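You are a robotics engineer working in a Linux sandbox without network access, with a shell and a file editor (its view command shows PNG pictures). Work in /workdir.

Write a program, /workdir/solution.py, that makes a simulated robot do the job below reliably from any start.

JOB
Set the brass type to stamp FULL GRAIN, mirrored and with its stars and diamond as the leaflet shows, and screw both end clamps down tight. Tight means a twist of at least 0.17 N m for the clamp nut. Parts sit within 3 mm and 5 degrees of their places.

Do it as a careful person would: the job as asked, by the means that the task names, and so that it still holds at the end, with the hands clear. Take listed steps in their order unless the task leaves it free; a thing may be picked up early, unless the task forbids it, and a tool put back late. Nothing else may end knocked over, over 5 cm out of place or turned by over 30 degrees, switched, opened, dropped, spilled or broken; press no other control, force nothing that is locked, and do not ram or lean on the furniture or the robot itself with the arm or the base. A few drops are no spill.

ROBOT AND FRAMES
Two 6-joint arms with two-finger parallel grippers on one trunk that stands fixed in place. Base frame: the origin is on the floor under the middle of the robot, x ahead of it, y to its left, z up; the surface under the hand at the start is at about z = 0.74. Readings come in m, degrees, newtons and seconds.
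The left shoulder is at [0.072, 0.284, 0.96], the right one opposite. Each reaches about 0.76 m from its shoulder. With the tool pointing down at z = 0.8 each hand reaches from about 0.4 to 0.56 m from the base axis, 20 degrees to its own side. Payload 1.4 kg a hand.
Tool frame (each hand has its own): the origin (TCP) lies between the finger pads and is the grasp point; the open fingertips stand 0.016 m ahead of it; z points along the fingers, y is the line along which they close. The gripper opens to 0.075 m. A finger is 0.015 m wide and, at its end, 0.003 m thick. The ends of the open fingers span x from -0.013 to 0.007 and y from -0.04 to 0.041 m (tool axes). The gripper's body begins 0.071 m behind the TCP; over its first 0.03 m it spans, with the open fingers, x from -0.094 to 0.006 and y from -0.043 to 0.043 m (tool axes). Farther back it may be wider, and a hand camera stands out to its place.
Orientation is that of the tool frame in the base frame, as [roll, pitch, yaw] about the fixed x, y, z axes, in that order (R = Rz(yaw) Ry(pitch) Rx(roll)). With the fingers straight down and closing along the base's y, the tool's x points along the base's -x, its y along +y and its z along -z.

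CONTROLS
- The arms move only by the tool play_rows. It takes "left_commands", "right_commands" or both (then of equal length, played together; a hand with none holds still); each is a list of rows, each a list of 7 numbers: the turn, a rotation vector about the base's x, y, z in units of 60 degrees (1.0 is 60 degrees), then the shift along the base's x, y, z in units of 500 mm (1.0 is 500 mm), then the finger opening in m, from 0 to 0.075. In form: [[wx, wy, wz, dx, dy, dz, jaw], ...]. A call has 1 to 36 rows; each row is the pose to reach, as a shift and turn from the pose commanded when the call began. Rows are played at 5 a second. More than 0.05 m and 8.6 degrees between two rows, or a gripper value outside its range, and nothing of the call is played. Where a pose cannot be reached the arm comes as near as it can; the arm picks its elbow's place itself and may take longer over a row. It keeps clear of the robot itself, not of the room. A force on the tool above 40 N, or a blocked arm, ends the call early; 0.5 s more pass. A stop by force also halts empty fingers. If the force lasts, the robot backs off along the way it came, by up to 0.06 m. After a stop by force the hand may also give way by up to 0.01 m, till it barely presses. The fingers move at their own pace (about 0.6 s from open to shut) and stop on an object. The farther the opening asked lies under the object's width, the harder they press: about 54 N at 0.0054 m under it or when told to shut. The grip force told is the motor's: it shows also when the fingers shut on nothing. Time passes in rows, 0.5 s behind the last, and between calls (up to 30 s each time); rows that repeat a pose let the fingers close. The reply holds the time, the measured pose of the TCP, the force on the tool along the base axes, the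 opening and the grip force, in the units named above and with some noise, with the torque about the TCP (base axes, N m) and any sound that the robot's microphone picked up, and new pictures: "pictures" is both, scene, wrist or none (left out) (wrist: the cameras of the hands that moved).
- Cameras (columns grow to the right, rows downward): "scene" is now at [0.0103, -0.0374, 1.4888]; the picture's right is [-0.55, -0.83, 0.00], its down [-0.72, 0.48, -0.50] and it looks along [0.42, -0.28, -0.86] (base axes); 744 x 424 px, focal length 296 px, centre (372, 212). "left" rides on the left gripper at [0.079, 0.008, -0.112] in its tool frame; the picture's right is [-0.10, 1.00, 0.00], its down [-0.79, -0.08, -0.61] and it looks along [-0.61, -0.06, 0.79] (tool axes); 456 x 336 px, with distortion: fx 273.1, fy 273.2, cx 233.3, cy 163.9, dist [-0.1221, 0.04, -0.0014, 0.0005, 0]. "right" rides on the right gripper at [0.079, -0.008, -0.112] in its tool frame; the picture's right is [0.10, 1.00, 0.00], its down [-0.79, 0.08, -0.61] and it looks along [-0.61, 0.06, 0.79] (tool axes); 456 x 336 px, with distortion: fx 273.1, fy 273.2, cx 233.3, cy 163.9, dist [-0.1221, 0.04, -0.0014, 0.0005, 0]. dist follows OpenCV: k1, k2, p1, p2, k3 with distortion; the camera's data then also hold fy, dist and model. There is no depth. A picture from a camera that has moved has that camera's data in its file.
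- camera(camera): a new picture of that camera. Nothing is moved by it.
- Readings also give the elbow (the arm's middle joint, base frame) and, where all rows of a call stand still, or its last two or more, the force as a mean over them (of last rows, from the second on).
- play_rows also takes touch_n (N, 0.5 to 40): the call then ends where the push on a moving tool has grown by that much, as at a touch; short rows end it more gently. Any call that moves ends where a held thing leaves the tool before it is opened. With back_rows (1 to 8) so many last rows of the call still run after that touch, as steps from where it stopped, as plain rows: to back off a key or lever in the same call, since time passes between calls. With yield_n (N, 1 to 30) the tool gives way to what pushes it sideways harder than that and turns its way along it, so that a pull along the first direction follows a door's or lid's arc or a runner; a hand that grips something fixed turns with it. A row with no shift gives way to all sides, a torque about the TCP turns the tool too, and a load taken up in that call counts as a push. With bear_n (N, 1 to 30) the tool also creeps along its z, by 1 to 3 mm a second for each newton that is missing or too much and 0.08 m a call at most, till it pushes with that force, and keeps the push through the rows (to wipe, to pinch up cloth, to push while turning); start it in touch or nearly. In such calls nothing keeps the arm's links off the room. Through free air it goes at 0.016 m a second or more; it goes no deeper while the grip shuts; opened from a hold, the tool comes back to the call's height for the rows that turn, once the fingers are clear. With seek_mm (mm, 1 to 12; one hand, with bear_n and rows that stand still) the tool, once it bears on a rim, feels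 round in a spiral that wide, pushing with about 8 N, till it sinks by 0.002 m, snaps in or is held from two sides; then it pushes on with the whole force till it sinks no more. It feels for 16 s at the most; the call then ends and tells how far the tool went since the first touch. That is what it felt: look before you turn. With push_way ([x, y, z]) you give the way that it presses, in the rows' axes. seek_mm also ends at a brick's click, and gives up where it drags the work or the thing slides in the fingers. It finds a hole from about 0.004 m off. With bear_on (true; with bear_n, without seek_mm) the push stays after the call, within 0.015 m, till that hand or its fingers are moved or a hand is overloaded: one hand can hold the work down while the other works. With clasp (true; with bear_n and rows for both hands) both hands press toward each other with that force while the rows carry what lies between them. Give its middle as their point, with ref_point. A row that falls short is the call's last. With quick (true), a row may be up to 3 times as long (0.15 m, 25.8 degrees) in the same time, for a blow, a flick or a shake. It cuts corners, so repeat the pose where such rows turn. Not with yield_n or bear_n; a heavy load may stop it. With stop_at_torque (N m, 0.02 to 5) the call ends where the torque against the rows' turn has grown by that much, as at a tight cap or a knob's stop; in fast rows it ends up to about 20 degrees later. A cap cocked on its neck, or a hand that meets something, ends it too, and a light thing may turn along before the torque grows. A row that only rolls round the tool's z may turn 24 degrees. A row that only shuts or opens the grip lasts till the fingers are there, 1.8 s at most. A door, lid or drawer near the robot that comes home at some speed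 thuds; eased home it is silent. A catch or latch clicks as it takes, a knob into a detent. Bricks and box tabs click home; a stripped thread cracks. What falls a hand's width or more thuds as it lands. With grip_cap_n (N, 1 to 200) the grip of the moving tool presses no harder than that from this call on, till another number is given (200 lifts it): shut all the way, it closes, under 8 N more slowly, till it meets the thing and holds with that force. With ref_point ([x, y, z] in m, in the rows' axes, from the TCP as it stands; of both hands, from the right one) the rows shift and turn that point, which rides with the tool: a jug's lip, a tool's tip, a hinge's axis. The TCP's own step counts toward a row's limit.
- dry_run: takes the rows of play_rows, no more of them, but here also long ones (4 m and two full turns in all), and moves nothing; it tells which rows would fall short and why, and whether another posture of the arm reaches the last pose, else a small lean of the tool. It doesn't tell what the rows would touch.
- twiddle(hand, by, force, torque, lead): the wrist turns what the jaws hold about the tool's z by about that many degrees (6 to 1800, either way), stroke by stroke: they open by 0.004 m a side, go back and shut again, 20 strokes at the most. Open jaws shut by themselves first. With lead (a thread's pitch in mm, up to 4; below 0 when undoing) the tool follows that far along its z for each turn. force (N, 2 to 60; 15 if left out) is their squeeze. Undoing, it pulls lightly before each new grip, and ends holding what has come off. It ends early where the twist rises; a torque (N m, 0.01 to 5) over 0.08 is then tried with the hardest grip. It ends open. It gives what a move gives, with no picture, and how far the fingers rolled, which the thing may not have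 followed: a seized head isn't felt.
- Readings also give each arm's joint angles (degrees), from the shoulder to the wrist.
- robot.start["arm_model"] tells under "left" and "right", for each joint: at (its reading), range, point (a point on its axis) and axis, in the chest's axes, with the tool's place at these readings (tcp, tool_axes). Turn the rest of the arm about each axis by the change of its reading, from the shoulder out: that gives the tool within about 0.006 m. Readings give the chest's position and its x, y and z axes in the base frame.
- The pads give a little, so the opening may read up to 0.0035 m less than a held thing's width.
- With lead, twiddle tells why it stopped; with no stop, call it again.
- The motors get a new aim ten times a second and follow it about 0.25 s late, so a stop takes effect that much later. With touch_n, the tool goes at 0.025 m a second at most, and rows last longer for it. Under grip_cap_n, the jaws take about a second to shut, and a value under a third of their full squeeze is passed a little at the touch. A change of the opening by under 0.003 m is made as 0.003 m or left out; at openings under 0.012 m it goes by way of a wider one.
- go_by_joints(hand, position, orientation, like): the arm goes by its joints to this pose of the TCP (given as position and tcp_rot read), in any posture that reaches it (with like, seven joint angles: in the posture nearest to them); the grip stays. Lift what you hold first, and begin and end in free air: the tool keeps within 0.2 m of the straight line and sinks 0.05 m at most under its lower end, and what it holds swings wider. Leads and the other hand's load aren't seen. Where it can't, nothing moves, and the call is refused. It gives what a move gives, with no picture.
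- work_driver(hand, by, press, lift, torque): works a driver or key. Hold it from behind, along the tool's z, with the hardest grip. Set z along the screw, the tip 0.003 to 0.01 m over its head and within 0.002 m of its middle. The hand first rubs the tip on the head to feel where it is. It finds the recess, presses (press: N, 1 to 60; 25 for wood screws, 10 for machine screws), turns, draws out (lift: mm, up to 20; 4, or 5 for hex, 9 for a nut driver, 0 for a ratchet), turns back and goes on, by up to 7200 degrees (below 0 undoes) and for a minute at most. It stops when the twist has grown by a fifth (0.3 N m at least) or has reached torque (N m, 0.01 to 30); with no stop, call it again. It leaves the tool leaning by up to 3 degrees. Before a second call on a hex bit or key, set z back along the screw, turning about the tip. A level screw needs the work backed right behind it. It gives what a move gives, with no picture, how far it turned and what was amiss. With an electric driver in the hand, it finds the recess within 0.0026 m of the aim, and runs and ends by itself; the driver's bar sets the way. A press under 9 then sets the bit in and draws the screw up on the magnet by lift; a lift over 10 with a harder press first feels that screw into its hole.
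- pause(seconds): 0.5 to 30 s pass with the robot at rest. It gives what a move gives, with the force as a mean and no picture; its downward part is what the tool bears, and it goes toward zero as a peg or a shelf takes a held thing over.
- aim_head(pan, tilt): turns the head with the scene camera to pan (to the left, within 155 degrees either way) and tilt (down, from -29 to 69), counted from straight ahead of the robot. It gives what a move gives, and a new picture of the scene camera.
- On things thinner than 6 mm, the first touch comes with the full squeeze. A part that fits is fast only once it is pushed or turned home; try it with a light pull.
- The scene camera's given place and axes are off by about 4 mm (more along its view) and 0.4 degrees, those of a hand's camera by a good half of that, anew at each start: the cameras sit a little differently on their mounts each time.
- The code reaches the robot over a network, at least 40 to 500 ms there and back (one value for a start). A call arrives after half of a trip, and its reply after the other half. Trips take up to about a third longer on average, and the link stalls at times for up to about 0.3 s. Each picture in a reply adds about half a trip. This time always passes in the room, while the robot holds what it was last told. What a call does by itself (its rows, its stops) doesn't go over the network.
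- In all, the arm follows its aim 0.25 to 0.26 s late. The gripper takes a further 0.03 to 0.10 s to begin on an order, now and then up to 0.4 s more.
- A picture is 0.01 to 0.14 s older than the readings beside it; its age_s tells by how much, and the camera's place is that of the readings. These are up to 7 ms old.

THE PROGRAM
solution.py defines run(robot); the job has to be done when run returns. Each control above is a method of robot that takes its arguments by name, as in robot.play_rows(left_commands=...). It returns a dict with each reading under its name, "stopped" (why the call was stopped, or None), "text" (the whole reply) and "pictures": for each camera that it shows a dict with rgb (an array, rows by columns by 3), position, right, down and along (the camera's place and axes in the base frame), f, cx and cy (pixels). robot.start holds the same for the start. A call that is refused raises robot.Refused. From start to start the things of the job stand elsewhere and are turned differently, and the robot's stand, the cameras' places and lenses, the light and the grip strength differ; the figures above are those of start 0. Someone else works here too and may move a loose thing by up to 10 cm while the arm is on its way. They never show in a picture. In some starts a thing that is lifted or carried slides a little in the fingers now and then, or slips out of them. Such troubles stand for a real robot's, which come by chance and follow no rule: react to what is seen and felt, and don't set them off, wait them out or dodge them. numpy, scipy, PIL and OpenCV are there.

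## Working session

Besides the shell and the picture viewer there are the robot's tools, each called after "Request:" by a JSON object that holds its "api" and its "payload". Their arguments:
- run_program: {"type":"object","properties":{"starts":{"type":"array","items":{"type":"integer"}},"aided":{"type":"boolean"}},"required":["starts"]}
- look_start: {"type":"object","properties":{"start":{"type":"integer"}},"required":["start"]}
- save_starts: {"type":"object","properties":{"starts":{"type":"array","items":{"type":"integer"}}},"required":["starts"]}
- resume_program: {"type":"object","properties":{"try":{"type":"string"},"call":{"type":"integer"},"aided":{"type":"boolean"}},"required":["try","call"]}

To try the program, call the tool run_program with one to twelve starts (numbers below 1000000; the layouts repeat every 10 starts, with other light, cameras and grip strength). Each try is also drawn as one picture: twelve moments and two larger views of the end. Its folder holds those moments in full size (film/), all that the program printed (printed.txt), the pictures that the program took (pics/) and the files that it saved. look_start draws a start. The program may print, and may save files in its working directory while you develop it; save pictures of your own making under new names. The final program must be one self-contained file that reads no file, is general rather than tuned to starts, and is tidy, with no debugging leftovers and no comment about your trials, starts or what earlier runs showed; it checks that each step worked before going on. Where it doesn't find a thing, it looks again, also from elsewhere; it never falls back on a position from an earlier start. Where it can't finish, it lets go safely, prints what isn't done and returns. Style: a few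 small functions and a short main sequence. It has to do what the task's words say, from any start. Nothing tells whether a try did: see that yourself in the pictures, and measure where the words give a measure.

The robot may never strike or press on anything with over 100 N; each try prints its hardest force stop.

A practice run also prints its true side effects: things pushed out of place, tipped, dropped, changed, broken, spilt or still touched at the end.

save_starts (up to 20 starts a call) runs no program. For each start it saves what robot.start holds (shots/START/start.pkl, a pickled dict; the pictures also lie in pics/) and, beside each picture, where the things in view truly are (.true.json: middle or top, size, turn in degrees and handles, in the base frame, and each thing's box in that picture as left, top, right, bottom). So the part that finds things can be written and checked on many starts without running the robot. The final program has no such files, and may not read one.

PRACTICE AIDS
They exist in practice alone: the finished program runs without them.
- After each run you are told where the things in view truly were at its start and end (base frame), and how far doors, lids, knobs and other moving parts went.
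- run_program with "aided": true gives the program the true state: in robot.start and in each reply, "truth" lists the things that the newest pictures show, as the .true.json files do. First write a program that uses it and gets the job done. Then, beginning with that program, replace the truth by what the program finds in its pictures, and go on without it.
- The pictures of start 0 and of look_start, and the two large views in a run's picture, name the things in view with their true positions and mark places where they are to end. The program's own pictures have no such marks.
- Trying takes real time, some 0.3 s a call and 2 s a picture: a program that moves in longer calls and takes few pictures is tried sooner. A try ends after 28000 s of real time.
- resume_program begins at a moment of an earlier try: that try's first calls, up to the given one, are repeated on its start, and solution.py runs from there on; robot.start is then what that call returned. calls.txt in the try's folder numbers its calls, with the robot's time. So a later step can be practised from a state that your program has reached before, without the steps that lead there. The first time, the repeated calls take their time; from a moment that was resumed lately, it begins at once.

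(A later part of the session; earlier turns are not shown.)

```bash
cd /workdir; cat src/b_shapes.py; cat src/c_see.py
```

```text
# ---------------------------------------------------------------- shapes

TABLE, DARK, STEEL, FLANK, BRASS, GLYPH, CAP, WOOD, SPARES, PLANK, PAPER, UNKNOWN = STUFFS = range(12)


def stuff_looks():
    """How each stuff shows in the features of a picture: its cool or warm tint, and whether it is also bright."""
    looks = {DARK: (1, 0), STEEL: (.3, 0), FLANK: (.4, 0), BRASS: (-1, 0), GLYPH: (-1, 1.5), CAP: (.9, 1),
             WOOD: (-1, .3), SPARES: (-1, .3), PAPER: (.8, 0)}
    return np.float32([looks.get(stuff, (0, 0)) for stuff in STUFFS])


def stuff_contrasts():
    """For two stuffs, the weights of red, green and blue whose sum rises by about 1 from the one to the other."""
    pairs = {(BRASS, TABLE): (0, 0, 1), (BRASS, STEEL): (0, 0, 1.6), (BRASS, DARK): (-5, 0, 5),
             (BRASS, GLYPH): (0, 1, 0), (BRASS, FLANK): (-2, 0, 3), (BRASS, PAPER): (-2, 0, 2.6),
             (BRASS, PLANK): (0, 0, 4), (DARK, TABLE): (1.1, .4, -.5), (DARK, STEEL): (.6, .6, .6),
             (DARK, CAP): (.4, .4, .4), (TABLE, CAP): (-3, 0, 3.4), (STEEL, CAP): (-3, 0, 3.4),
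             (WOOD, TABLE): (-.8, 0, 1.7), (PLANK, TABLE): (-.8, 0, 1.7), (TABLE, PAPER): (-2.5, 0, 2.5)}
    contrasts = np.zeros((len(STUFFS), len(STUFFS), 3), np.float32)
    for (one, other), weights in pairs.items():
        contrasts[one, other], contrasts[other, one] = weights, np.negative(weights)
    return contrasts


LOOKS, CONTRAST = stuff_looks(), stuff_contrasts()


def prism(outline, low, high):
    return np.array([(x, y, z) for z in (low, high) for x, y in outline], float)


def box(xs, ys, zs):
    return np.array(list(itertools.product(xs, ys, zs)), float)


def ring(x, y, radius, corners=16):
    a = np.arange(corners) * 2 * np.pi / corners
    return np.c_[x + radius * np.cos(a), y + radius * np.sin(a)]


class Shape:
    """Convex solids (corners, stuff), of which the first is the one to grip, and level marks on them.

    A mark is an outline, its height, and the stuffs inside and outside it.
    """

    def __init__(self, solids, marks=(), step=2.0):
        self.solids, self.marks = [corners for corners, _ in solids], marks
        self.stuff = np.array([stuff for _, stuff in solids])
        self.corners = np.vstack(self.solids)
        self.middle = (self.corners.min(0) + self.corners.max(0)) / 2
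        self.radius = norm(self.corners - self.middle, axis=1).max()
        hulls = [ConvexHull(corners) for corners in self.solids]
        faces = [np.unique(hull.equations.round(5), axis=0) for hull in hulls]
        self.planes = np.array([np.resize(f, (max(map(len, faces)), 4)) for f in faces])
        lines = [(*line, k, self.stuff[k], -1) for k, hull in enumerate(hulls) for line in self.creases(hull)]
        for outline, z, inner, outer in marks:
            way = np.sign(cv2.contourArea(np.float32(outline), True))
            corners = np.c_[outline, np.full(len(outline), z)]
            for a, b in zip(corners, np.roll(corners, -1, 0)):
                out = unit(np.cross(b - a, (0, 0, way)))
                lines.append((a, b, out * 1e-6 + (0, 0, 1), out * 1e-6 - (0, 0, 1), -1, inner, outer))
        samples = [(a + (b - a) * (k + .5) / n, unit(b - a), *rest) for a, b, *rest in lines
                   for n in [max(1, int(norm(b - a) / step))] for k in range(n)]
        self.at, self.along, self.face1, self.face2, self.owner, self.inner, self.outer = map(np.array, zip(*samples))

    @staticmethod
    def creases(hull):
        for k, (facet, others) in enumerate(zip(hull.simplices, hull.neighbors)):
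            for opposite, other in enumerate(others):
                one, two = hull.equations[[k, other], :3]
                if other > k and one @ two < 0.999:
                    yield *hull.points[np.delete(facet, opposite)], one, two

    def hits(self, eye, rays):
        """For each ray and solid, at how many ray lengths the ray enters it."""
        slope = (rays @ self.planes[..., :3].reshape(-1, 3).T).reshape(len(rays), *self.planes.shape[:2])
        steps = -(self.planes[..., :3] @ eye + self.planes[..., 3]) / (slope + 1e-12)
        enter, leave = np.where(slope < 0, steps, -np.inf).max(2), np.where(slope < 0, np.inf, steps).min(2)
        return np.where((enter < leave) & (enter > 0), enter, np.inf)

    def shows(self, tint):
        """Whether it can look warm (-1) or cool (1)."""
        return UNKNOWN in self.stuff or max(LOOKS[self.stuff, 0] * tint) > 0

    def laid(self, up):
        """The pose in which it lies on the table, over the origin, with this direction of its own upward."""
        lean, side = np.degrees([np.arctan2(np.hypot(*up[:2]), up[2]), np.arctan2(up[1], up[0])])
        turn = spin(1, -lean) @ spin(2, -side)
        return shift(*-apply(turn, self.middle)[:2], TABLE_Z - apply(turn, self.corners)[:, 2].min()) @ turn

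    def resting(self, place):
        """The pose in which it lies on the face that is lowest at this pose."""
        ups = -ConvexHull(self.corners).equations[:, :3].round(6) + 0.0
        return self.laid(ups[np.argmax(ups @ place[2, :3])])

    def distance(self, points):
        """About how far the points lie outside the shape."""
        return (points @ self.planes[..., :3].reshape(-1, 3).T + self.planes[..., 3].ravel()).reshape(
            len(points), *self.planes.shape[:2]).max(2).min(1)


# Width of each type, and its sign as it prints (outlines in 0.096 mm, holes after a bar).
TYPES = {
    'star': (12, '0,54 12,21 47,27 24,0 47,-27 12,-21 0,-54 -12,-21 -47,-27 -24,0 -47,27 -12,21'),
    'diamond': (9, '0,52 33,0 0,-52 -33,0'),
    'F': (13, '-52,-70 -52,70 52,70 52,47 -23,47 -23,4 50,4 50,-19 -23,-19 -23,-70'),
    'U': (14, '-61,70 -32,70 -32,-16 -24,-40 0,-49 24,-40 32,-16 32,70 61,70 61,-17 53,-47 32,-66 0,-72 '
              '-32,-66 -53,-47 -61,-17'),
    'L': (13, '-52,70 -23,70 -23,-47 52,-47 52,-70 -52,-70'),
    'G': (15, '64,34 48,60 4,72 -35,64 -60,39 -68,0 -60,-39 -35,-64 4,-72 40,-66 68,-48 68,4 6,4 6,-18 42,-18 '
              '42,-37 4,-49 -28,-36 -39,0 -28,36 4,49 27,43 38,27'),
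    'R': (16, '-64,-70 -64,70 10,70 37,65 54,49 59,27 52,3 27,-12 64,-70 31,-70 -1,-16 -35,-16 -35,-70|'
              '-35,6 7,6 24,12 29,26 24,41 6,47 -35,47'),
    'A': (16, '-68,-70 -17,70 17,70 68,-70 39,-70 26,-34 -26,-34 -39,-70|-19,-12 0,48 19,-12'),
    'I': (8, '-15,-70 -15,70 15,70 15,-70'),
    'N': (14, '-60,-70 -60,70 -26,70 34,-38 34,70 60,70 60,-70 26,-70 -34,38 -34,-70'),
    'E': (14, '-57,-70 -57,70 53,70 53,47 -28,47 -28,12 47,12 47,-10 -28,-10 -28,-47 57,-47 57,-70'),
    'T': (15, '-60,70 60,70 60,47 15,47 15,-70 -15,-70 -15,47 -60,47'),
    'O': (16, '0,72 37,64 61,39 70,0 61,-39 37,-64 0,-72 -37,-64 -61,-39 -70,0 -61,39 -37,64|'
              '0,49 30,36 40,0 30,-36 0,-49 -30,-36 -40,0 -30,36')}
TEXT = ['star', *'FULL', 'diamond', *'GRAIN', 'star']
TYPE_HEIGHT, SHOULDER = 23.0, 21.3
BASE_TOP, FLOOR, WALL_TOP, CHANNEL_END, STUD, STUD_TOP = 12.0, 34.0, 42.0, 79.3, 118.0, 33.5
FOOT, HOLE, THREAD_TOP, SLIDE, GROOVE = 6.0, 13.0, 24.0, 11.0, 9.5
PAD_FRONT, PAD_BACK, TIP = 7.0, -3.5, 16.0


def glyph(name):
    """The mirrored outlines of a sign, as seen on its type from above."""
    return [np.array([p.split(',') for p in loop.split()], float) * (-.096, .096) for loop in TYPES[name][1].split('|')]


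def type_shape(name):
    half = TYPES[name][0] / 2
    outline, *holes = glyph(name)
    marks = [(outline, TYPE_HEIGHT, GLYPH, BRASS)] + [(hole, TYPE_HEIGHT, BRASS, GLYPH) for hole in holes]
    return Shape([(box((-half, half), (-10, 10), (0, SHOULDER)), BRASS)], marks)


def holder_shape():
    solids = [(box((-137.7, 137.7), (-29.7, 29.7), (0, BASE_TOP)), DARK)]
    for ys, top in ((-10.5, 10.5), FLOOR), ((-16.4, -10.5), WALL_TOP), ((10.5, 16.4), WALL_TOP):
        solids += [(box((-CHANNEL_END, CHANNEL_END), ys, zs), stuff)
                   for zs, stuff in (((BASE_TOP, top - .2), FLANK), ((top - .2, top), STEEL))]
    solids += [(prism(ring(x, 0, 3, 10), BASE_TOP, STUD_TOP), STEEL) for x in (-STUD, STUD)]
    screws = [(ring(x, y, 3.5, 8), BASE_TOP + 1, STEEL, DARK) for x in (-68, 68) for y in (-24, 24)]
    return Shape(solids, screws, step=3)


def nut_shape(disc=None, hole=None):
    """A nut shines where it faces up: on a disc round its hole, at these heights, or else on its x side."""
    barrels = (12.2, 10, 22), (6, 0, 10)
    solids = [(prism(ring(0, 0, radius), *ends), STEEL) for radius, *ends in barrels]
    if disc:
        return Shape(solids, [(ring(0, 0, 11.8), disc, CAP, TABLE), (ring(0, 0, 3.3, 24), hole, DARK, CAP)])
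    for (radius, low, high), k in itertools.product(barrels, range(-2, 2)):
        strip = [ring(0, 0, radius + out)[k + i] for out in (.2, -.3) for i in (0, 1)]
        solids.append((prism(strip, low - .1, high + .1), CAP))
    return Shape(solids)


def lump_shape():
    """A part of which only the middle is known."""
    shape = Shape([(prism(ring(0, 0, 15, 24), -5, 2), UNKNOWN), (box((-1, 1), (-1, 1), (-25, 0)), UNKNOWN)])
    shape.corners = box(range(-45, 46, 15), range(-45, 46, 15), (-40, 2))  # How far it may stick out when carried.
    return shape


def leaflet_shape():
    strips = [(box((-212, 212), (y, y + 19), (-3, 0)), PAPER if y < 80 else UNKNOWN) for y in range(0, 300, 19)]
    drawings = ((-77, -24), (180, 207)), ((22, 80), (182, 204)), ((-64, 14), (74, 85)), ((88, 168), (57, 69))
    return Shape(strips, [(box(xs, ys, [0])[[0, 1, 3, 2], :2], 0, BRASS, PAPER) for xs, ys in drawings], step=8)


def obstacle(*blocks):
    return Shape([(box(*sides), UNKNOWN) for sides in blocks], step=500)


def finger_solids(side, opening):
    """A finger in the tool frame: its pointed end and its thick root."""
    levels = [(TIP, PAD_BACK, 0, 2.85), (-11, -28.3, .3, 7.6), (-60, -107, 5.5, 28)]
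    rings = [box((PAD_FRONT, back), side * (opening / 2 + np.array(ys)), (z,)) for z, back, *ys in levels]
    return [np.vstack(rings[:2]), np.vstack(rings[1:])]


def fingers(opening):
    return Shape([pair for side in (1, -1) for pair in zip(finger_solids(side, opening), (DARK, UNKNOWN))], step=1.5)


@functools.cache
def hand_points(narrow, wide):
    """Points all over the hand, with the room that its fingers sweep between two openings."""
    points = []
    for z, side in itertools.product((16, 14, 12, 9, 6, 3, 0, -4, -8, -13, -19, -26, -35, -46), (1, -1)):
        back, thick = (np.interp(z, (-46, -11, TIP), ends) for ends in ((-85, -28.3, PAD_BACK), (22, 7.6, 2.85)))
        across = side * np.linspace(narrow / 2, wide / 2 + thick, 3)
        points.append(box(np.linspace(back, PAD_FRONT, 4 + (16 - z) // 8), across, [z]))
    body = box(np.linspace(-98, 10, 7), np.linspace(-62, 62, 8), (-55, -105))
    camera = apply(shift(85, 0, -118) @ spin(1, -38), box((-22, 0, 22), (-26, -9, 9, 26), (-22, -7, 7, 22)))
    bracket, wrist = box((20, 35, 50), (-10, 10), [-95]), box((-85, -44, -3), (-40, 0, 40), (-170, -240))
    return np.vstack([*points, body, camera, bracket, wrist])


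CLAMP = [(box((-25, -21), (-11, 11), (FOOT, 34)), DARK), (box((-25, 25), (-11, 11), (0, FOOT)), DARK)]
BOARD = box((-82, 82), (-85, 85), (0, 13))
SHAPES = {name: type_shape(name) for name in TYPES} | {
    'holder': holder_shape(), 'clamp': Shape(CLAMP), 'upturned clamp': Shape(CLAMP[::-1]),
    'nut': nut_shape(22, 22), 'upturned nut': nut_shape(10, 0), 'lying nut': nut_shape(), 'lump': lump_shape(),
    'board': Shape([(BOARD, WOOD), (box((-73, 73), (-76, 76), (13, 32)), SPARES)], step=5),
    'bare board': Shape([(BOARD, PLANK)], step=5), 'leaflet': leaflet_shape(),
    'chest': obstacle(((-150, 162), (-420, 420), (0, 160))),
    'surroundings': obstacle(((-900, -385), (-120, 130), (0, 80)), ((-900, -385), (130, 600), (0, 255)),
                             ((570, 900), (-600, 600), (0, 255)))}
PARTS = TEXT + ['clamp', 'nut'] * 2
# The turn after which a shape looks the same.
PERIOD = dict.fromkeys(SHAPES, 360) | dict.fromkeys(['star', 'diamond', *'INO'], 180) | {'nut': 15, 'upturned nut': 15}
# How clamps and nuts can come to rest: the shape that they show, and which direction of it points up.
POSTURES = [('clamp', (0, 0, 1)), ('clamp', (0, 1, 0)), ('clamp', (0, -1, 0)),
            ('upturned clamp', (1, 0, 0)), ('upturned clamp', (-28, 0, -46)),
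            ('nut', (0, 0, 1)), ('lying nut', (1, 0, 0)), ('upturned nut', (0, 0, -1))]
# ---------------------------------------------------------------- estimation

class Belief:
    """Mean and covariance of everything that is estimated."""

    def __init__(self):
        self.x, self.cov = np.zeros(0), np.zeros((0, 0))

    def add(self, sigma, mean=0.0):
        known = len(self.x)
        self.x = np.r_[self.x, np.zeros(len(sigma)) + mean]
        self.cov = np.pad(self.cov, (0, len(sigma)))
        self.cov[known:, known:] = np.diag(np.square(sigma))
        return np.arange(known, len(self.x))

    def forget(self, slots, keep, sigma):
        self.x[slots] *= keep
        self.cov[slots] *= keep
        self.cov[:, slots] *= keep
        self.cov[slots, slots] += (1 - keep ** 2) * np.square(sigma)

    def spread(self, function, slots, noise):
        """For a pose that depends on these slots: its covariance with some noise, and the filter's gain for it."""
        centre = function(self.x)
        steps = np.eye(len(self.x))[slots] * 0.01
        slope = np.array([between(centre, function(self.x + step)) for step in steps]).T * 100
        cross = self.cov[:, slots] @ slope.T
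        own = slope @ cross[slots] + np.diag(np.square(noise))
        return own, cross @ inv(own)


class Thing:
    """A thing that lies on the table, sits on another thing (its base), or rides in the tool frame of an arm."""

    def __init__(self, belief, name, place, sigma, shape=None):
        self.belief, self.name, self.shape = belief, name, shape or SHAPES[name]
        self.own, self.seen, self.clarity = belief.add(sigma), None, np.inf
        self.put(place, sigma)

    def put(self, place, sigma, arm=None, base=None):
        self.belief.forget(self.own, 0, sigma)
        self.guess, self.arm, self.base = place, arm, base
        self.slots = np.r_[self.own, base.own] if base else self.own

    def at(self, x=None):
        place = nudged(self.guess, (self.belief.x if x is None else x)[self.own])
        return self.base.at(x) @ place if self.base else place

    def loosen(self, changes):
        """Allows for it having moved by about each of these changes, either way."""
        self.belief.cov[np.ix_(self.own, self.own)] += np.transpose(changes) @ changes


# ---------------------------------------------------------------- pictures

# The share of edges that agree, less a toll for a great change; how many of the sign's agree, less half of all.
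Fit = namedtuple('Fit', 'share sign change cov')
BURNT = .94  # A colour above this may be any brighter.


def sample(image, pixels):
    flat = np.float32(pixels).reshape(len(pixels), -1, 2)
    found = cv2.remap(image, flat, None, cv2.INTER_CUBIC, borderMode=cv2.BORDER_REPLICATE)
    return found.reshape(pixels.shape[:-1] + image.shape[2:])


def opened(mask, size):
    """The mask without what is thinner than this size."""
    return cv2.morphologyEx(mask, cv2.MORPH_OPEN, np.ones((size, size)))


def closed(mask, size):
    """The mask without the gaps that are thinner than this size."""
    return cv2.morphologyEx(mask, cv2.MORPH_CLOSE, np.ones((size, size)))


def fill(image, outline, value, border=0):
    outline = np.int32(np.round(np.clip(outline, -3e4, 3e4) * 16))
    cv2.fillPoly(image, [outline], value, shift=4)
    if border:
        cv2.polylines(image, [outline], True, value, int(2 * border), shift=4)


class View:
    """A picture, in linear colours in which the table is white, with the pose of its camera."""

    def __init__(self, belief, picture, eye, slots, arm=None):
        self.belief, self.eye, self.slots, self.arm = belief, eye, slots, arm
        self.focal = np.array([picture['f'], picture.get('fy', picture['f'])])
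        self.centre, self.lens = np.array([picture['cx'], picture['cy']]), np.array(picture.get('dist', [0.0] * 5))
        self.colour = (np.float32(picture['rgb']) / 255) ** 2.2
        self.free = np.zeros(self.colour.shape[:2], np.uint8)
        self.free[4:-4, 4:-4] = 1

    def white(self, pixels):
        """The colour of the table, which most of these pixels show; where it is burnt out, shadows tell its hue."""
        colours = sample(self.colour, pixels[self.shows(pixels)])
        light = colours.sum(1)
        white = np.median(colours[light >= np.percentile(light, 50)], 0)
        red, _, blue = np.moveaxis(self.colour, -1, 0)
        shadows = self.colour[(red > .5) & (red < .9) & (blue > .4 * red) & (blue < .9 * red)]
        if white[0] > BURNT and len(shadows) > 50:
            hue = np.median(shadows / shadows[:, :1], 0)
            white = hue * max(white / hue)
        return white

    def balance(self, pixels):
        """Scales the colours by those of the table, and works out the features. What is burnt out amid brass is a sign."""
        burnt, white = self.colour > BURNT, self.white(pixels)
        self.colour /= white
        self.colour = np.maximum(self.colour, burnt * np.minimum(self.colour.max(2, keepdims=True), 1))
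        self.dazzled = white[2] > .8
        red, green, blue = np.moveaxis(cv2.GaussianBlur(self.colour, (0, 0), .6), -1, 0)
        tint = np.clip(9 * (blue - red) / (red + green + blue + .1), -1, 1)
        tint[burnt[..., 0] & (closed(np.uint8(tint < -.9), 15) > 0)] = -1
        shine = np.clip(cv2.dilate(green * (tint < -.9), np.ones((21, 21))), .5, 1)
        self.features = np.dstack([tint, tint ** 2 * np.clip(3 * green / shine - 1.2, 0, 1.5)])

    def brass_among(self, wood):
        """The features, less the tint of the wood in these pixels; brass is much poorer in blue."""
        warm = wood & (self.features[..., 0] < 0)
        if not warm.any():
            return self.features
        red, green, blue = np.moveaxis(cv2.GaussianBlur(self.colour, (0, 0), .8), -1, 0)
        ratio = red * blue / (green ** 2 + 1e-4)
        brass = np.clip(6 - 7 * ratio / np.median(ratio[warm]), 0, 1)
        brass = opened(closed(brass, 3), 7)
        return self.features * np.where(warm, brass, 1)[..., None]

    def pixels(self, points):
        """Where points of the camera's frame show."""
        x, y = np.moveaxis(points[..., :2] / np.maximum(points[..., 2:], 1), -1, 0)
        k1, k2, p1, p2, _ = self.lens
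        r2 = np.minimum(x * x + y * y, 2)
        gain = 1 + k1 * r2 + k2 * r2 * r2
        bent = x * gain + 2 * p1 * x * y + p2 * (r2 + 2 * x * x), y * gain + p1 * (r2 + 2 * y * y) + 2 * p2 * x * y
        return np.stack(bent, -1) * self.focal + self.centre

    def rays(self, pixels):
        flat = cv2.undistortPoints(((pixels - self.centre) / self.focal).reshape(-1, 1, 2), np.eye(3), self.lens)
        return np.c_[flat[:, 0], np.ones(len(flat))]

    def ground(self, pixels, height):
        """Where these pixels lie in the base frame, at this height above the table."""
        eye = self.eye(self.belief.x)
        rays = self.rays(pixels) @ eye[:3, :3].T
        return eye[:3, 3] + rays * (TABLE_Z + height - eye[2, 3]) / np.minimum(rays[:, 2:], -.01)

    def clarity(self, point):
        """How many pixels a millimetre of a level face there takes up, at the least."""
        sight = self.eye(self.belief.x)[:3, 3] - point
        return self.focal[0] * sight[2] / (sight @ sight)

    def cover(self, bodies, border):
        """Which pixels the bodies (shape, pose) cover, with a border."""
        rows, columns = self.free.shape
        grid = np.mgrid[.5:columns:2, .5:rows:2].T
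        mask = np.isfinite(cast(bodies, self.rays(grid))[0]).reshape(grid.shape[:2])
        return cv2.dilate(np.uint8(mask).repeat(2, 0).repeat(2, 1), np.ones((2 * border + 1,) * 2)) > 0

    def shows(self, pixels):
        u, v = np.moveaxis(np.clip(pixels, 0, np.array(self.free.shape[::-1]) - 1).round().astype(int), -1, 0)
        return self.free[v, u] > 0

    def relative(self, thing, x):
        """The pose of a thing in the camera's frame."""
        return inv(self.arm.mount(x) if thing.arm else self.eye(x)) @ thing.at(x)

    def bodies(self, things, skip=None):
        """Shapes and poses of the things in the camera's frame."""
        back, mount = inv(self.eye(self.belief.x)), inv(self.arm.mount(self.belief.x)) if self.arm else None
        return [(thing.shape, (mount if thing.arm else back) @ thing.at())
                for thing in things if thing is not skip and thing.arm in (None, self.arm)]


def cast(bodies, rays):
    """Depth and stuff of the first of the bodies (shape, pose) that each ray of the camera meets."""
    depth, stuff, ways = np.full(len(rays), np.inf), np.full(len(rays), TABLE), unit(rays)
    for shape, place in bodies:
        middle = apply(place, shape.middle)
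        near = np.flatnonzero(middle @ middle - np.maximum(ways @ middle, 0) ** 2 < shape.radius ** 2)
        if not len(near):
            continue
        hits = shape.hits(inv(place)[:3, 3], rays[near] @ place[:3, :3])
        first = hits.min(1) < depth[near]
        depth[near[first]], stuff[near[first]] = hits.min(1)[first], shape.stuff[hits.argmin(1)[first]]
    return depth, stuff


def edges(view, shape, place, others):
    """The edges that show well: pixels, normals, colour weights, how they move with the pose, which are marks."""
    turn, points = place[:3, :3].T, apply(place, shape.at)
    rim = ((shape.face1 @ turn) * points).sum(1) * ((shape.face2 @ turn) * points).sum(1) < 0
    k = np.flatnonzero(rim & view.shows(view.pixels(points)) & (points[:, 2] > 30))
    points, out = points[k], unit(np.cross(shape.along[k] @ turn, points[k]))
    out *= np.sign((out * ((shape.face1[k] + shape.face2[k]) @ turn)).sum(1, keepdims=True))
    own = shape.hits(inv(place)[:3, 3], points @ turn.T)
    own[shape.owner[k, None] == np.arange(own.shape[1])] = np.inf
    clear = np.minimum(own.min(1), cast(others, points)[0]) > 1 - 0.7 / points[:, 2]
    depth, beyond = cast([(shape, place)] + others, points + out * points[:, 2:] * 2 / view.focal[0])
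    weights = CONTRAST[shape.inner[k], np.where(shape.outer[k] < 0, beyond, shape.outer[k])]
    good = clear & (depth > 1 - 4 / points[:, 2]) & weights.any(1)
    points, out, k = points[good], out[good], k[good]
    pixels = view.pixels(points)
    normals = unit(view.pixels(points + shape.along[k] @ turn * .01) - pixels)[:, ::-1] * (1, -1)
    normals *= np.sign(((view.pixels(points + out * .01) - pixels) * normals).sum(1, keepdims=True))
    moves = [np.eye(3)[i] if i < 3 else np.cross(np.radians(np.eye(3)[i - 3]), points - place[:3, 3]) for i in range(6)]
    moves = np.stack([view.pixels(points + move * .01) - pixels for move in moves], -1) * 100
    return pixels, normals, weights[good], moves, shape.owner[k] < 0


def snap(view, pixels, normals, weights, reach):
    """How far along each normal the edge lies, and how strong it is."""
    steps = np.arange(-reach - 1, reach + 1.01, .5)
    line = pixels[:, None] + steps[:, None] * normals[:, None]
    aside = normals[:, None, ::-1] * (.6, -.6)
    profile = np.einsum('nsc,nc->ns', sample(view.colour, line + aside) + sample(view.colour, line - aside), weights)
    rise, steps = (profile[:, 4:] + profile[:, 3:-1] - profile[:, 1:-3] - profile[:, :-4]) / 6, steps[2:-2]
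    peaks = np.where((rise[:, 1:-1] >= rise[:, :-2]) & (rise[:, 1:-1] >= rise[:, 2:]), rise[:, 1:-1], 0)
    rows, k = np.arange(len(rise)), (peaks * np.exp(-.5 * (steps[1:-1] / reach) ** 2)).argmax(1)
    before, peak, after = (rise[rows, k + i] for i in range(3))
    fraction = np.clip((before - after) / np.minimum(before - 2 * peak + after, -1e-9), -1, 1) / 4
    return steps[k + 1] + fraction, peaks[rows, k]


def rough_fit(view, found, prior, boldness):
    """The change of pose that puts the edges on contrast, by sampling ever more closely."""
    pixels, normals, weights, moves, _ = (a[::max(1, len(a) // 120)] for a in found)
    mean, cov, chance = np.zeros(6), prior * boldness, np.random.default_rng(0)
    for _ in range(9):
        width = np.sqrt(np.einsum('nik,kl,nil->n', moves, cov, moves).mean())
        if width < 1.5:
            break
        gap = np.clip(width / 3, 1.5, 6)
        soft = cv2.GaussianBlur(np.minimum(view.colour, 1.3), (0, 0), gap / 2)
        tries = chance.multivariate_normal(mean, cov, 500)
        spots = pixels + np.einsum('nik,mk->mni', moves, tries)
        rise = ((sample(soft, spots + gap * normals) - sample(soft, spots - gap * normals)) * weights).sum(2)
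        score = np.where(view.shows(spots), np.tanh(rise * 3), .2).mean(1)
        best = tries[np.argsort(-score + .004 * ((tries @ inv(prior)) * tries).sum(1))[:25]]
        mean, cov = best.mean(0), np.cov(best.T) + cov * .1
    return mean


def fine_fit(view, shape, place, prior, others, change):
    """Draws the edges of a shape to those of the picture, beginning with a change of its pose."""
    stiff = np.pad(inv(prior), (0, 1))
    stiff[6, 6] = 0.3 ** -2  # The last unknown is how far light spills over dark edges.
    for reach in (4, 2.5, 2):
        pixels, normals, weights, moves, marks = edges(view, shape, nudged(place, change), others)
        if len(pixels) < 10:
            return Fit(0, 0, change, prior)
        offset, strength = snap(view, pixels, normals, weights, reach)
        slope = np.c_[np.einsum('nik,ni->nk', moves, normals), np.sign(weights.sum(1))]
        wanted, miss = offset + slope[:, :6] @ change, offset
        for scale in (reach / 2, reach / 3, reach / 4, reach / 4):
            trust = np.clip(strength / .05 - .5, 0, 1) / (1 + (miss / scale) ** 2) / (.12 * max(1, len(miss) / 30))
            cov = inv(stiff + (slope.T * trust) @ slope)
            solved = cov @ (slope.T * trust) @ wanted
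            miss = wanted - slope @ solved
        change = solved[:6]
    agree = (strength > .04) & (abs(miss) < 1)
    return Fit(agree.mean() - change @ inv(prior) @ change / 150, np.sum(agree[marks] - .5), change, cov[:6, :6])


def fit(view, shape, place, prior, others):
    """The best fit of a shape to the picture; None if it is hidden."""
    found, fits = edges(view, shape, place, others), []
    if len(found[0]) < 10:
        return None
    for boldness in 1, .2, 2.5, .5, 0:
        start = rough_fit(view, found, prior, boldness)
        fits.append(fine_fit(view, shape, place, prior, others, start))
        if fits[-1].share > .85 or not start.any() and boldness >= 1:
            break
    return max(fits, key=lambda one: one.share)
```

```bash
cd /workdir; cat src/d_arm.py src/e_find.py; cat src/f_bench.py
```

```text
# ---------------------------------------------------------------- arms

SLACK = [.5, .5, .4, .12, .12, .12]  # What the error model leaves over at one pose.


def read_pose(reply, side):
    m = shift(*np.multiply(reply[side + '_position'], 1000))
    m[:3, :3] = Rotation.from_euler('xyz', reply[side + '_tcp_rot'], degrees=True).as_matrix()
    return m


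def camera_pose(picture):
    m = shift(*np.multiply(picture['position'], 1000))
    m[:3, :3] = Rotation.from_matrix(np.c_[picture['right'], picture['down'], picture['along']]).as_matrix()
    return m


class ArmModel:
    """Tells where an arm's tool and camera truly are, given what its motors read."""

    def __init__(self, belief, side):
        self.belief, self.side, sign = belief, side, 1 if side == 'left' else -1
        self.root = shift(60, 300 * sign, 960)
        self.nominal_mount = shift(79.5, 7.8 * sign, -111.7) @ spin(2, 90 + 5.6 * sign) @ spin(0, -37.7)
        self.root_slots = belief.add([6, 6, 6, .6, .6, .6], [0, 0, 0, 0, -.75, 0])
        self.joint_slots = belief.add([2, 2, 2, 2.5, 3, 4])
        self.sag_slots = belief.add([0, .15, .2, .3, .5, 0], [0, 0, 0, .5, .8, 0])
        self.tool_slots = belief.add([.7, .7, .7, .3, .3, .3])
        self.slack_slots = belief.add(SLACK)
        self.mount_slots = belief.add([2.2, 1.8, 2.5, .25, .25, .25])
        self.slots = np.arange(self.root_slots[0], self.mount_slots[-1] + 1)
        self.usual = belief.x[self.slots], np.sqrt(belief.cov[self.slots, self.slots])

    def forget(self):
        """Drops what has been learnt about the joints."""
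        mean, sigma = self.usual
        self.belief.forget(self.slots[:-6], 0, sigma[:-6])
        self.belief.x[self.slots[:-6]] = mean[:-6]

    def loads(self, q):
        """The torques of the arm's own weight on its joints."""
        frames = chain(self.root, q)
        spots = [frame[..., :3, 3] for frame in frames]
        masses = [(1.3, (spots[1] + spots[2]) / 2), (1.0, (spots[2] + spots[3]) / 2), (.7, spots[4]),
                  (.8, (frames[6] @ shift(-40, 0, -80))[..., :3, 3])]
        torques = np.zeros_like(q)
        for k in range(1, 5):
            moment = sum(np.cross(at - spots[k], (0, 0, -.0098 * mass)) for mass, at in masses[k - 1:])
            torques[..., k] = (moment * frames[k][..., :3, AXES[k]]).sum(-1)
        return torques

    def truth(self, reading):
        """The true pose of the tool at this reading, as a function of the estimates."""
        q = joints(self.root, reading)
        loads = self.loads(q)

        def tool(x):
            bent = q + x[self.joint_slots] + x[self.sag_slots] * loads
            end = chain(nudged(self.root, x[self.root_slots]), bent)[-1] @ nudged(np.eye(4), x[self.tool_slots])
            return nudged(end, x[self.slack_slots])
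        return tool

    def angles(self, tool):
        """What the joints read when the tool truly is at one or many poses."""
        x = self.belief.x
        bent = joints(nudged(self.root, x[self.root_slots]), tool @ inv(nudged(np.eye(4), x[self.tool_slots])))
        q = bent - x[self.joint_slots]
        return q - x[self.sag_slots] * self.loads(q)

    def reading_for(self, tool):
        reading = chain(self.root, self.angles(tool))[-1]
        return reading @ inv(self.truth(reading)(self.belief.x)) @ tool

    def over(self, tool, rise):
        """The pose so much higher; where the joints don't allow that, the arm swings up from its shoulder."""
        if leeway(self.angles(shift(z=rise) @ tool)) > 0:
            return shift(z=rise) @ tool
        shoulder = self.root @ spin(2, self.angles(tool)[0]) @ LINKS[0]
        return shoulder @ spin(1, -np.degrees(rise / norm((tool - shoulder)[:2, 3]))) @ inv(shoulder) @ tool

    def mount(self, x):
        return nudged(self.nominal_mount, x[self.mount_slots])

    def view(self, picture, reading, opening):
        """The picture of the hand's camera, with the gripper masked out."""
        tool = self.truth(reading)
        view = View(self.belief, picture, lambda x: tool(x) @ self.mount(x), self.slots, self)
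        view.free[view.cover([(fingers(opening), inv(self.mount(self.belief.x)))], 3)] = 0
        view.free[240:] = 0
        return view
# ---------------------------------------------------------------- finding things

def locate(view, thing, others, needed=.52):
    """Fits a thing to the picture and updates the belief. Tells how well: False if not at all, None if hidden."""
    belief, slots = thing.belief, np.r_[view.slots, thing.slots]
    before = belief.x.copy()
    noise = [.08, .08, 3, 3, 3, .1] if thing.name == 'nut' else [.08, .08, .2, .1, .1, .1]  # Glare blurs a nut's size.
    for _ in range(3):
        prior, gain = belief.spread(lambda x: view.relative(thing, x), slots, noise)
        found = fit(view, thing.shape, view.relative(thing, belief.x), prior, view.bodies(others, thing))
        if found is None or found.share < needed:
            belief.x = before
            return found and False
        *_, change, cov = found
        belief.x = belief.x + gain @ change
        if norm(change) < 6:
            break
    belief.cov = belief.cov - gain @ (prior - cov) @ gain.T
    return found.share


def locate_held(view, part, others):
    """Fits a held part to the picture; unless that goes well, also lower down, as it may have slid between the pads."""
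    belief, x, cov = part.belief, part.belief.x, part.belief.cov
    down = -(view.eye(x) @ inv(view.arm.mount(x)))[2, :3] * (1, 0, 1)
    best = locate(view, part, others), belief.x, belief.cov
    for depth in 0, 8, 16:
        if best[0] is None or best[0] > .7:
            break
        belief.x, belief.cov = x.copy(), cov.copy()
        belief.x[part.own[:3]] += depth * down
        part.loosen([[*3 * down, 0, 0, 0], [1, 0, 0, 0, 0, 0], [0, 0, 0, 0, 1, 0]])
        if share := locate(view, part, others, max(.6, best[0] + .15)):
            log('SLID', part.name, depth, best[0], share, belief.x[part.own] - x[part.own])
            best = share, belief.x, belief.cov
    share, belief.x, belief.cov = best
    return share


def clamp_is_home(view, clamp, things):
    """Whether a clamp hides the foot of the last type, but not its head; None if the picture doesn't tell."""
    points = box([-27.5], range(-7, 8, 2), (24, 26, 28, 40, 41.5, 43))
    rays, high = apply(view.relative(clamp, clamp.belief.x), points), points[:, 2] > 34
    bare, clamped = (cast(view.bodies(things, skip), rays)[1] == BRASS for skip in (clamp, None))
    telling = view.shows(view.pixels(rays)) & bare & (clamped == high)
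    brass = sample(view.features, view.pixels(rays))[:, 0] < -.5
    head, foot = brass[telling & high], brass[telling & ~high]
    if min(len(head), len(foot)) > 6:
        log('HOME', len(head), len(foot), head.mean().round(2), foot.mean().round(2))
        return head.mean() > .6 and foot.mean() < .4


def paint(view, shape, place):
    """The features that a shape at this pose would show, and the pixel at which that patch begins."""
    solids = [(apply(place, solid), stuff) for solid, stuff in zip(shape.solids, shape.stuff)]
    solids.sort(key=lambda solid: -norm(solid[0].mean(0)))
    outlines = [(cv2.convexHull(np.float32(view.pixels(points)))[:, 0], stuff) for points, stuff in solids]
    for outline, z, stuff, _ in shape.marks:
        if (place[:3, 2] @ place[:3, 3] + z < 0) == (z > shape.middle[2]):
            outlines.append((view.pixels(apply(place, np.c_[outline, np.full(len(outline), z)])), stuff))
    corners = np.clip(np.vstack([outline for outline, _ in outlines]), -200, 900)
    low = np.floor(corners.min(0)) - 2
    size = np.int32(corners.max(0) - low + 4)[::-1]
    stuffs = np.zeros(size * 2, np.uint8)
    for outline, stuff in outlines:
        fill(stuffs, (outline - low) * 2 + .5, int(stuff))
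    return cv2.GaussianBlur(LOOKS[stuffs], (0, 0), 2)[::2, ::2], low


def best_guesses(view, features, guesses, reach):
    """Slides each guess (name, pose on the table) to where it looks most like the picture; best first."""
    rated, pad, back = [], 300, inv(view.eye(view.belief.x))
    features = cv2.copyMakeBorder(features, pad, pad + 400, pad, pad + 400, cv2.BORDER_CONSTANT)
    for name, place in guesses:
        patch, low = paint(view, SHAPES[name], back @ place)
        u, v = np.int32(low) + pad - reach
        window = features[v:v + len(patch) + 2 * reach, u:u + patch.shape[1] + 2 * reach]
        match = cv2.matchTemplate(window, patch, cv2.TM_CCORR) - np.square(patch).sum() / 2
        _, score, _, offset = cv2.minMaxLoc(match)
        rated.append((score, name, place, np.subtract(offset, reach)))
    for score, name, place, offset in sorted(rated, key=lambda guess: -guess[0]):
        middle = apply(place, SHAPES[name].middle)
        moved = view.ground(view.pixels(apply(back, middle[None])) + offset, middle[2] - TABLE_Z)[0]
        yield score, name, shift(*(moved - middle)) @ place


def candidates(view, features, spot, warm, size, others):
    """Scores, names and poses of the parts that fit a patch of some size, resting at a spot."""
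    back = inv(view.eye(view.belief.x))
    along = np.kron(np.eye(2), back[:3, :3])
    prior = along @ np.diag(np.square([1.5, 1.5, .7, .3, .3, 7])) @ along.T
    for postures in [[(name, (0, 0, 1)) for name in TYPES]] if warm else [[posture] for posture in POSTURES]:
        guesses = [(name, spot @ spin(2, yaw) @ SHAPES[name].laid(up))
                   for name, up in postures for yaw in range(0, PERIOD[name], 15)]
        for _, name, place in itertools.islice(best_guesses(view, features, guesses, size // 3 + 2), 4 if warm else 2):
            found = fit(view, SHAPES[name], back @ place, prior, view.bodies(others))
            if found and found.share > .58 and (found.sign > 0 or not warm):
                moved = inv(back) @ nudged(back @ place, found.change)
                likeness, *_ = next(best_guesses(view, features, [(name, moved)], 0))
                score = likeness if warm else found.share + .03 * place[2, 2]
                yield score, name, nudged(place, between(place, moved) * (1, 1, 0, 0, 0, PERIOD[name] > 15))


def blobs(view, features):
    """Patches that are warmer or cooler than the table: place, whether warm, and size in pixels."""
    eye = view.eye(view.belief.x)[:3, 3]
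    for warm, mask in (True, features[..., 0] < -.8), (False, features[..., 0] > .45):
        _, _, stats, middles = cv2.connectedComponentsWithStats(opened(np.uint8(mask), 3))
        for (*_, width, height, area), point in zip(stats[1:], view.ground(middles, 15)[1:]):
            if 80 < area * (norm(point - eye) / view.focal[0]) ** 2 < 5000:
                yield point, warm, max(width, height)

# ---------------------------------------------------------------- the table

class Relief:
    """How high the things stand at each spot of the table, all widened by a margin."""

    def __init__(self, things, margin, floor=0, x=None):
        self.height = np.full((3600, 2400), floor, np.uint8)
        solids = [apply(thing.at(x), solid) for thing in things if not thing.arm for solid in thing.shape.solids]
        for points in sorted(solids, key=lambda points: points[:, 2].max()):
            top = int(np.clip(round(points[:, 2].max() - TABLE_Z), floor, 255))
            fill(self.height, cv2.convexHull(np.float32(self.cells(points))), top, 2 * margin)

    @staticmethod
    def cells(points):
        return (points[..., :2] + (200, 900)) * 2

    def room(self, poses, points):
        """For each pose of these points, how far they stay above everything."""
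        points = apply(poses, points)
        cells = np.clip(self.cells(points) + .5, 0, (2399, 3599)).astype(int)
        return (points[..., 2] - TABLE_Z - self.height[cells[..., 1], cells[..., 0]]).min(-1)


def unexplained(view, things):
    """The features of a picture, less those that are due to these things."""
    bodies = view.bodies(things)
    warm, cool = (view.cover([body for body in bodies if body[0].shows(tint)], 3) for tint in (-1, 1))
    features = view.brass_among(view.cover([body for body in bodies if PLANK in body[0].stuff], 5))
    return features * (view.free & ~np.where(features[..., 0] < 0, warm, cool))[..., None]


class Bench:
    """The things that have been found, and the spots that are worth a look."""

    def __init__(self):
        self.belief, self.holder, self.hints, self.patches = Belief(), None, [], []
        self.things = [Thing(self.belief, 'chest', shift(z=TABLE_Z), [0] * 6)]

    def named(self, name):
        return [thing for thing in self.things if thing.name == name]

    def missing(self):
        return {name for name in PARTS if len(self.named(name)) < PARTS.count(name)}

    def lose(self, part):
        """Forgets a part, all but the spot where to look for it."""
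        if part in self.things:
            self.things.remove(part)
        self.hints.insert(0, np.r_[(part.arm.tool @ part.at() if part.arm else part.at())[:2, 3], TABLE_Z + 15])

    def loosen_row(self):
        """Allows for the types in the holder having been pushed along."""
        for thing in self.things:
            if thing.base and thing.name in TYPES:
                thing.loosen([[1, 0, 0, 0, 0, 0]])

    def inside(self, points):
        """Whether points lie in the work area round the holder."""
        across, away = np.moveaxis(apply(inv(self.holder.at()), points)[..., :2], -1, 0)
        return (abs(across - 80) < 460) & (abs(away - 40) < 360)

    def on_board(self, points, margin=0):
        points = apply(inv(self.named('board')[0].at()), points)
        return (abs(points[..., :2]) < BOARD.max(0)[:2] + margin).all(-1)

    def overview(self, picture):
        """Tells whether the scene camera shows holder, board and leaflet, and notes where the parts seem to be."""
        slots, eye = self.belief.add([4, 4, 6, .4, .4, .4]), camera_pose(picture)
        view = View(self.belief, picture, lambda x: nudged(eye, x[slots]), slots)
        view.balance(view.pixels(apply(inv(eye), box(range(250, 650, 20), range(-400, 400, 20), [TABLE_Z]))))
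        if not self.holder:
            places = box((380, 500), range(-420, 421, 140), range(-150, -29, 10))
            self.holder = self.find_large(view, 'holder', shift(z=TABLE_Z), places)
            if not self.holder:
                return False
            self.things.append(Thing(self.belief, 'surroundings', self.holder.at(), [0] * 6))
        for name, places in (('board', box((-270, 270), (-80, 40), (-10, 0, 10))),
                             ('leaflet', box((-60, 60), (180, 270), range(-10, 11, 4)))):
            if not self.named(name) and not self.find_large(view, name, self.holder.at(), places):
                return False
        patches = [point for point, _, _ in blobs(view, unexplained(view, self.things)) if self.inside(point)]
        self.hints = sorted(patches, key=lambda point: point[1])
        return True

    def doubt_everything(self):
        """Forgets the types of which there seem to be too many, and notes the whole table as worth a look."""
        surplus = [thing for name in TYPES if len(self.named(name)) > PARTS.count(name) for thing in self.named(name)]
        for thing in surplus:
            if not thing.base and not self.on_board(thing.at()[:3, 3]):
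                self.lose(thing)
        spots = box(range(-320, 461, 40), range(-240, 301, 40), [15])
        spots = apply(self.holder.at(), spots[np.argsort(norm(spots - (100, 0, 0), axis=1))])
        bare = Relief(self.things, 0).room(np.eye(4), spots[:, None]) > 0
        self.hints += list(spots[bare | self.on_board(spots)])

    def find_large(self, view, name, frame, places):
        """Looks for a large thing round these places (x, y, heading) of a frame."""
        features = unexplained(view, self.things)
        if name != 'board':
            features -= cv2.blur(features, (41, 41))
        lean = spin(0, 58 if name == 'leaflet' else 0)
        guesses = [(name, frame @ shift(x, y) @ spin(2, yaw) @ lean) for x, y, yaw in places]
        for _, _, place in itertools.islice(best_guesses(view, features, guesses, 25), 6):
            thing = Thing(self.belief, name, place, [15, 15, .1, .05, .05, 6])
            if locate(view, thing, self.things, .5):
                self.things.append(thing)
                return thing

    def visible(self, view, points, skip=None, within=330):
        """Which of these points a picture shows from close by."""
        points = apply(inv(view.eye(self.belief.x)), points)
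        clear = cast(view.bodies(self.things, skip), points)[0] > .98
        return clear & view.shows(view.pixels(points)) & (norm(points, axis=1) < within)

    def in_view(self, view, thing):
        """The share of a thing's upper edges that the picture shows."""
        points = apply(thing.at(), thing.shape.at)
        framed = view.shows(view.pixels(apply(inv(view.eye(self.belief.x)), points))).mean()
        return min(framed, self.visible(view, points[points[:, 2] >= np.median(points[:, 2])], thing).mean())

    def observe(self, view):
        """Brings all that is known up to date with a picture of a hand's camera."""
        pixels = np.mgrid[8:450:10, 8:240:10].T.reshape(-1, 2) * 1.0
        bare = np.isinf(cast(view.bodies(self.things), view.rays(pixels))[0]) & self.inside(view.ground(pixels, 0))
        view.balance(pixels[bare] if view.shows(pixels[bare]).sum() > 20 else pixels)
        if not view.arm.calibrated:
            self.holder.seen = locate(view, self.holder, self.things, .72)
            return
        eye, doubted = view.eye(self.belief.x)[:3, 3], []
        for thing in sorted(self.things, key=lambda thing: (thing.name != 'holder', norm(thing.at()[:3, 3] - eye))):
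            thing.seen = None
            if thing.arm is view.arm:
                thing.seen = locate_held(view, thing, self.things)
            elif thing.name == 'clamp' and thing.base:
                thing.seen = clamp_is_home(view, thing, self.things)
            elif thing is self.holder or thing.name == 'board':
                thing.seen = locate(view, thing, self.things)
            elif thing.name in (*TYPES, *PARTS) and not thing.arm and (share := self.in_view(view, thing)) > .5:
                thing.seen = locate(view, thing, self.things)
                clearer = 1.15 * thing.clarity < min(view.clarity(thing.at()[:3, 3]), 1.4)
                if share > .9 and not thing.base and (not thing.seen or clearer):
                    doubted.append(thing)
        self.discover(view, doubted)
        self.update_hints(view)

    def update_hints(self, view):
        """Drops the spots that a picture shows well, and adds the patches in it that nothing explains."""
        self.patches = [(point, warm) for point, warm, _ in blobs(view, unexplained(view, self.things))
                        if self.inside(point) and view.clarity(point) > .4]
        unseen = [spot for spot in self.hints if view.clarity(spot) < .9
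                  or not self.visible(view, spot + box((-18, 18), (-18, 18), [15])).all()]
        parts = [apply(part.at(), part.shape.middle) for part in self.things if part.name in PARTS and not part.arm]
        self.hints = [spot for spot in [point for point, _ in self.patches] + unseen if far(spot, parts)]

    def discover(self, view, doubted):
        """Adds the parts that are new in a picture, and drops doubted ones that are plainly gone."""
        for thing in doubted:
            middle = view.pixels(apply(view.relative(thing, self.belief.x), thing.shape.at))
            if np.mean(sample(view.features, middle)[:, 0] * np.sign(LOOKS[thing.shape.stuff[0], 0])) < .1:
                self.things.remove(thing)
        tried = []
        while True:
            sure = [thing for thing in self.things if thing not in doubted]
            features = unexplained(view, sure)
            new = [blob for blob in blobs(view, features) if self.inside(blob[0])
                   and view.clarity(blob[0]) > .7 and all(norm(blob[0] - old) > 4 for old in tried)]
            if not new:
                return
            for point, warm, size in new:
                tried.append(point)
                part = self.identify(view, features, point, warm, size, sure)
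                if part:
                    same = [old for old in doubted if old in self.things and norm((old.at() - part.at())[:2, 3]) < 15]
                    if same:
                        vars(same[0]).update(vars(part))
                        doubted.remove(same[0])
                    else:
                        self.things.append(part)
                    break

    def identify(self, view, features, point, warm, size, others):
        """The part that a patch shows, if any."""
        level = GROOVE if self.on_board(point, -8) else 0
        fitted = list(candidates(view, features, shift(*point[:2], level), warm, size, others))
        if not fitted:
            return None
        _, name, place = max(fitted, key=lambda one: one[0])
        sigma = [8, 8, .1 + level / 5, .05, .05, 8 * (PERIOD[name] > 15)]
        part, points = Thing(self.belief, name.split()[-1], place, sigma, SHAPES[name]), apply(place, SHAPES[name].at)
        gap = min(other.shape.distance(apply(inv(other.at()), points)).min() for other in others if not other.arm)
        plausible = gap > -3 - level / 5 and self.inside(place[:3, 3]) and self.in_view(view, part) > .9
        if plausible and locate(view, part, others, .7):
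            part.seen, part.clarity = True, view.clarity(point)
            return part
```

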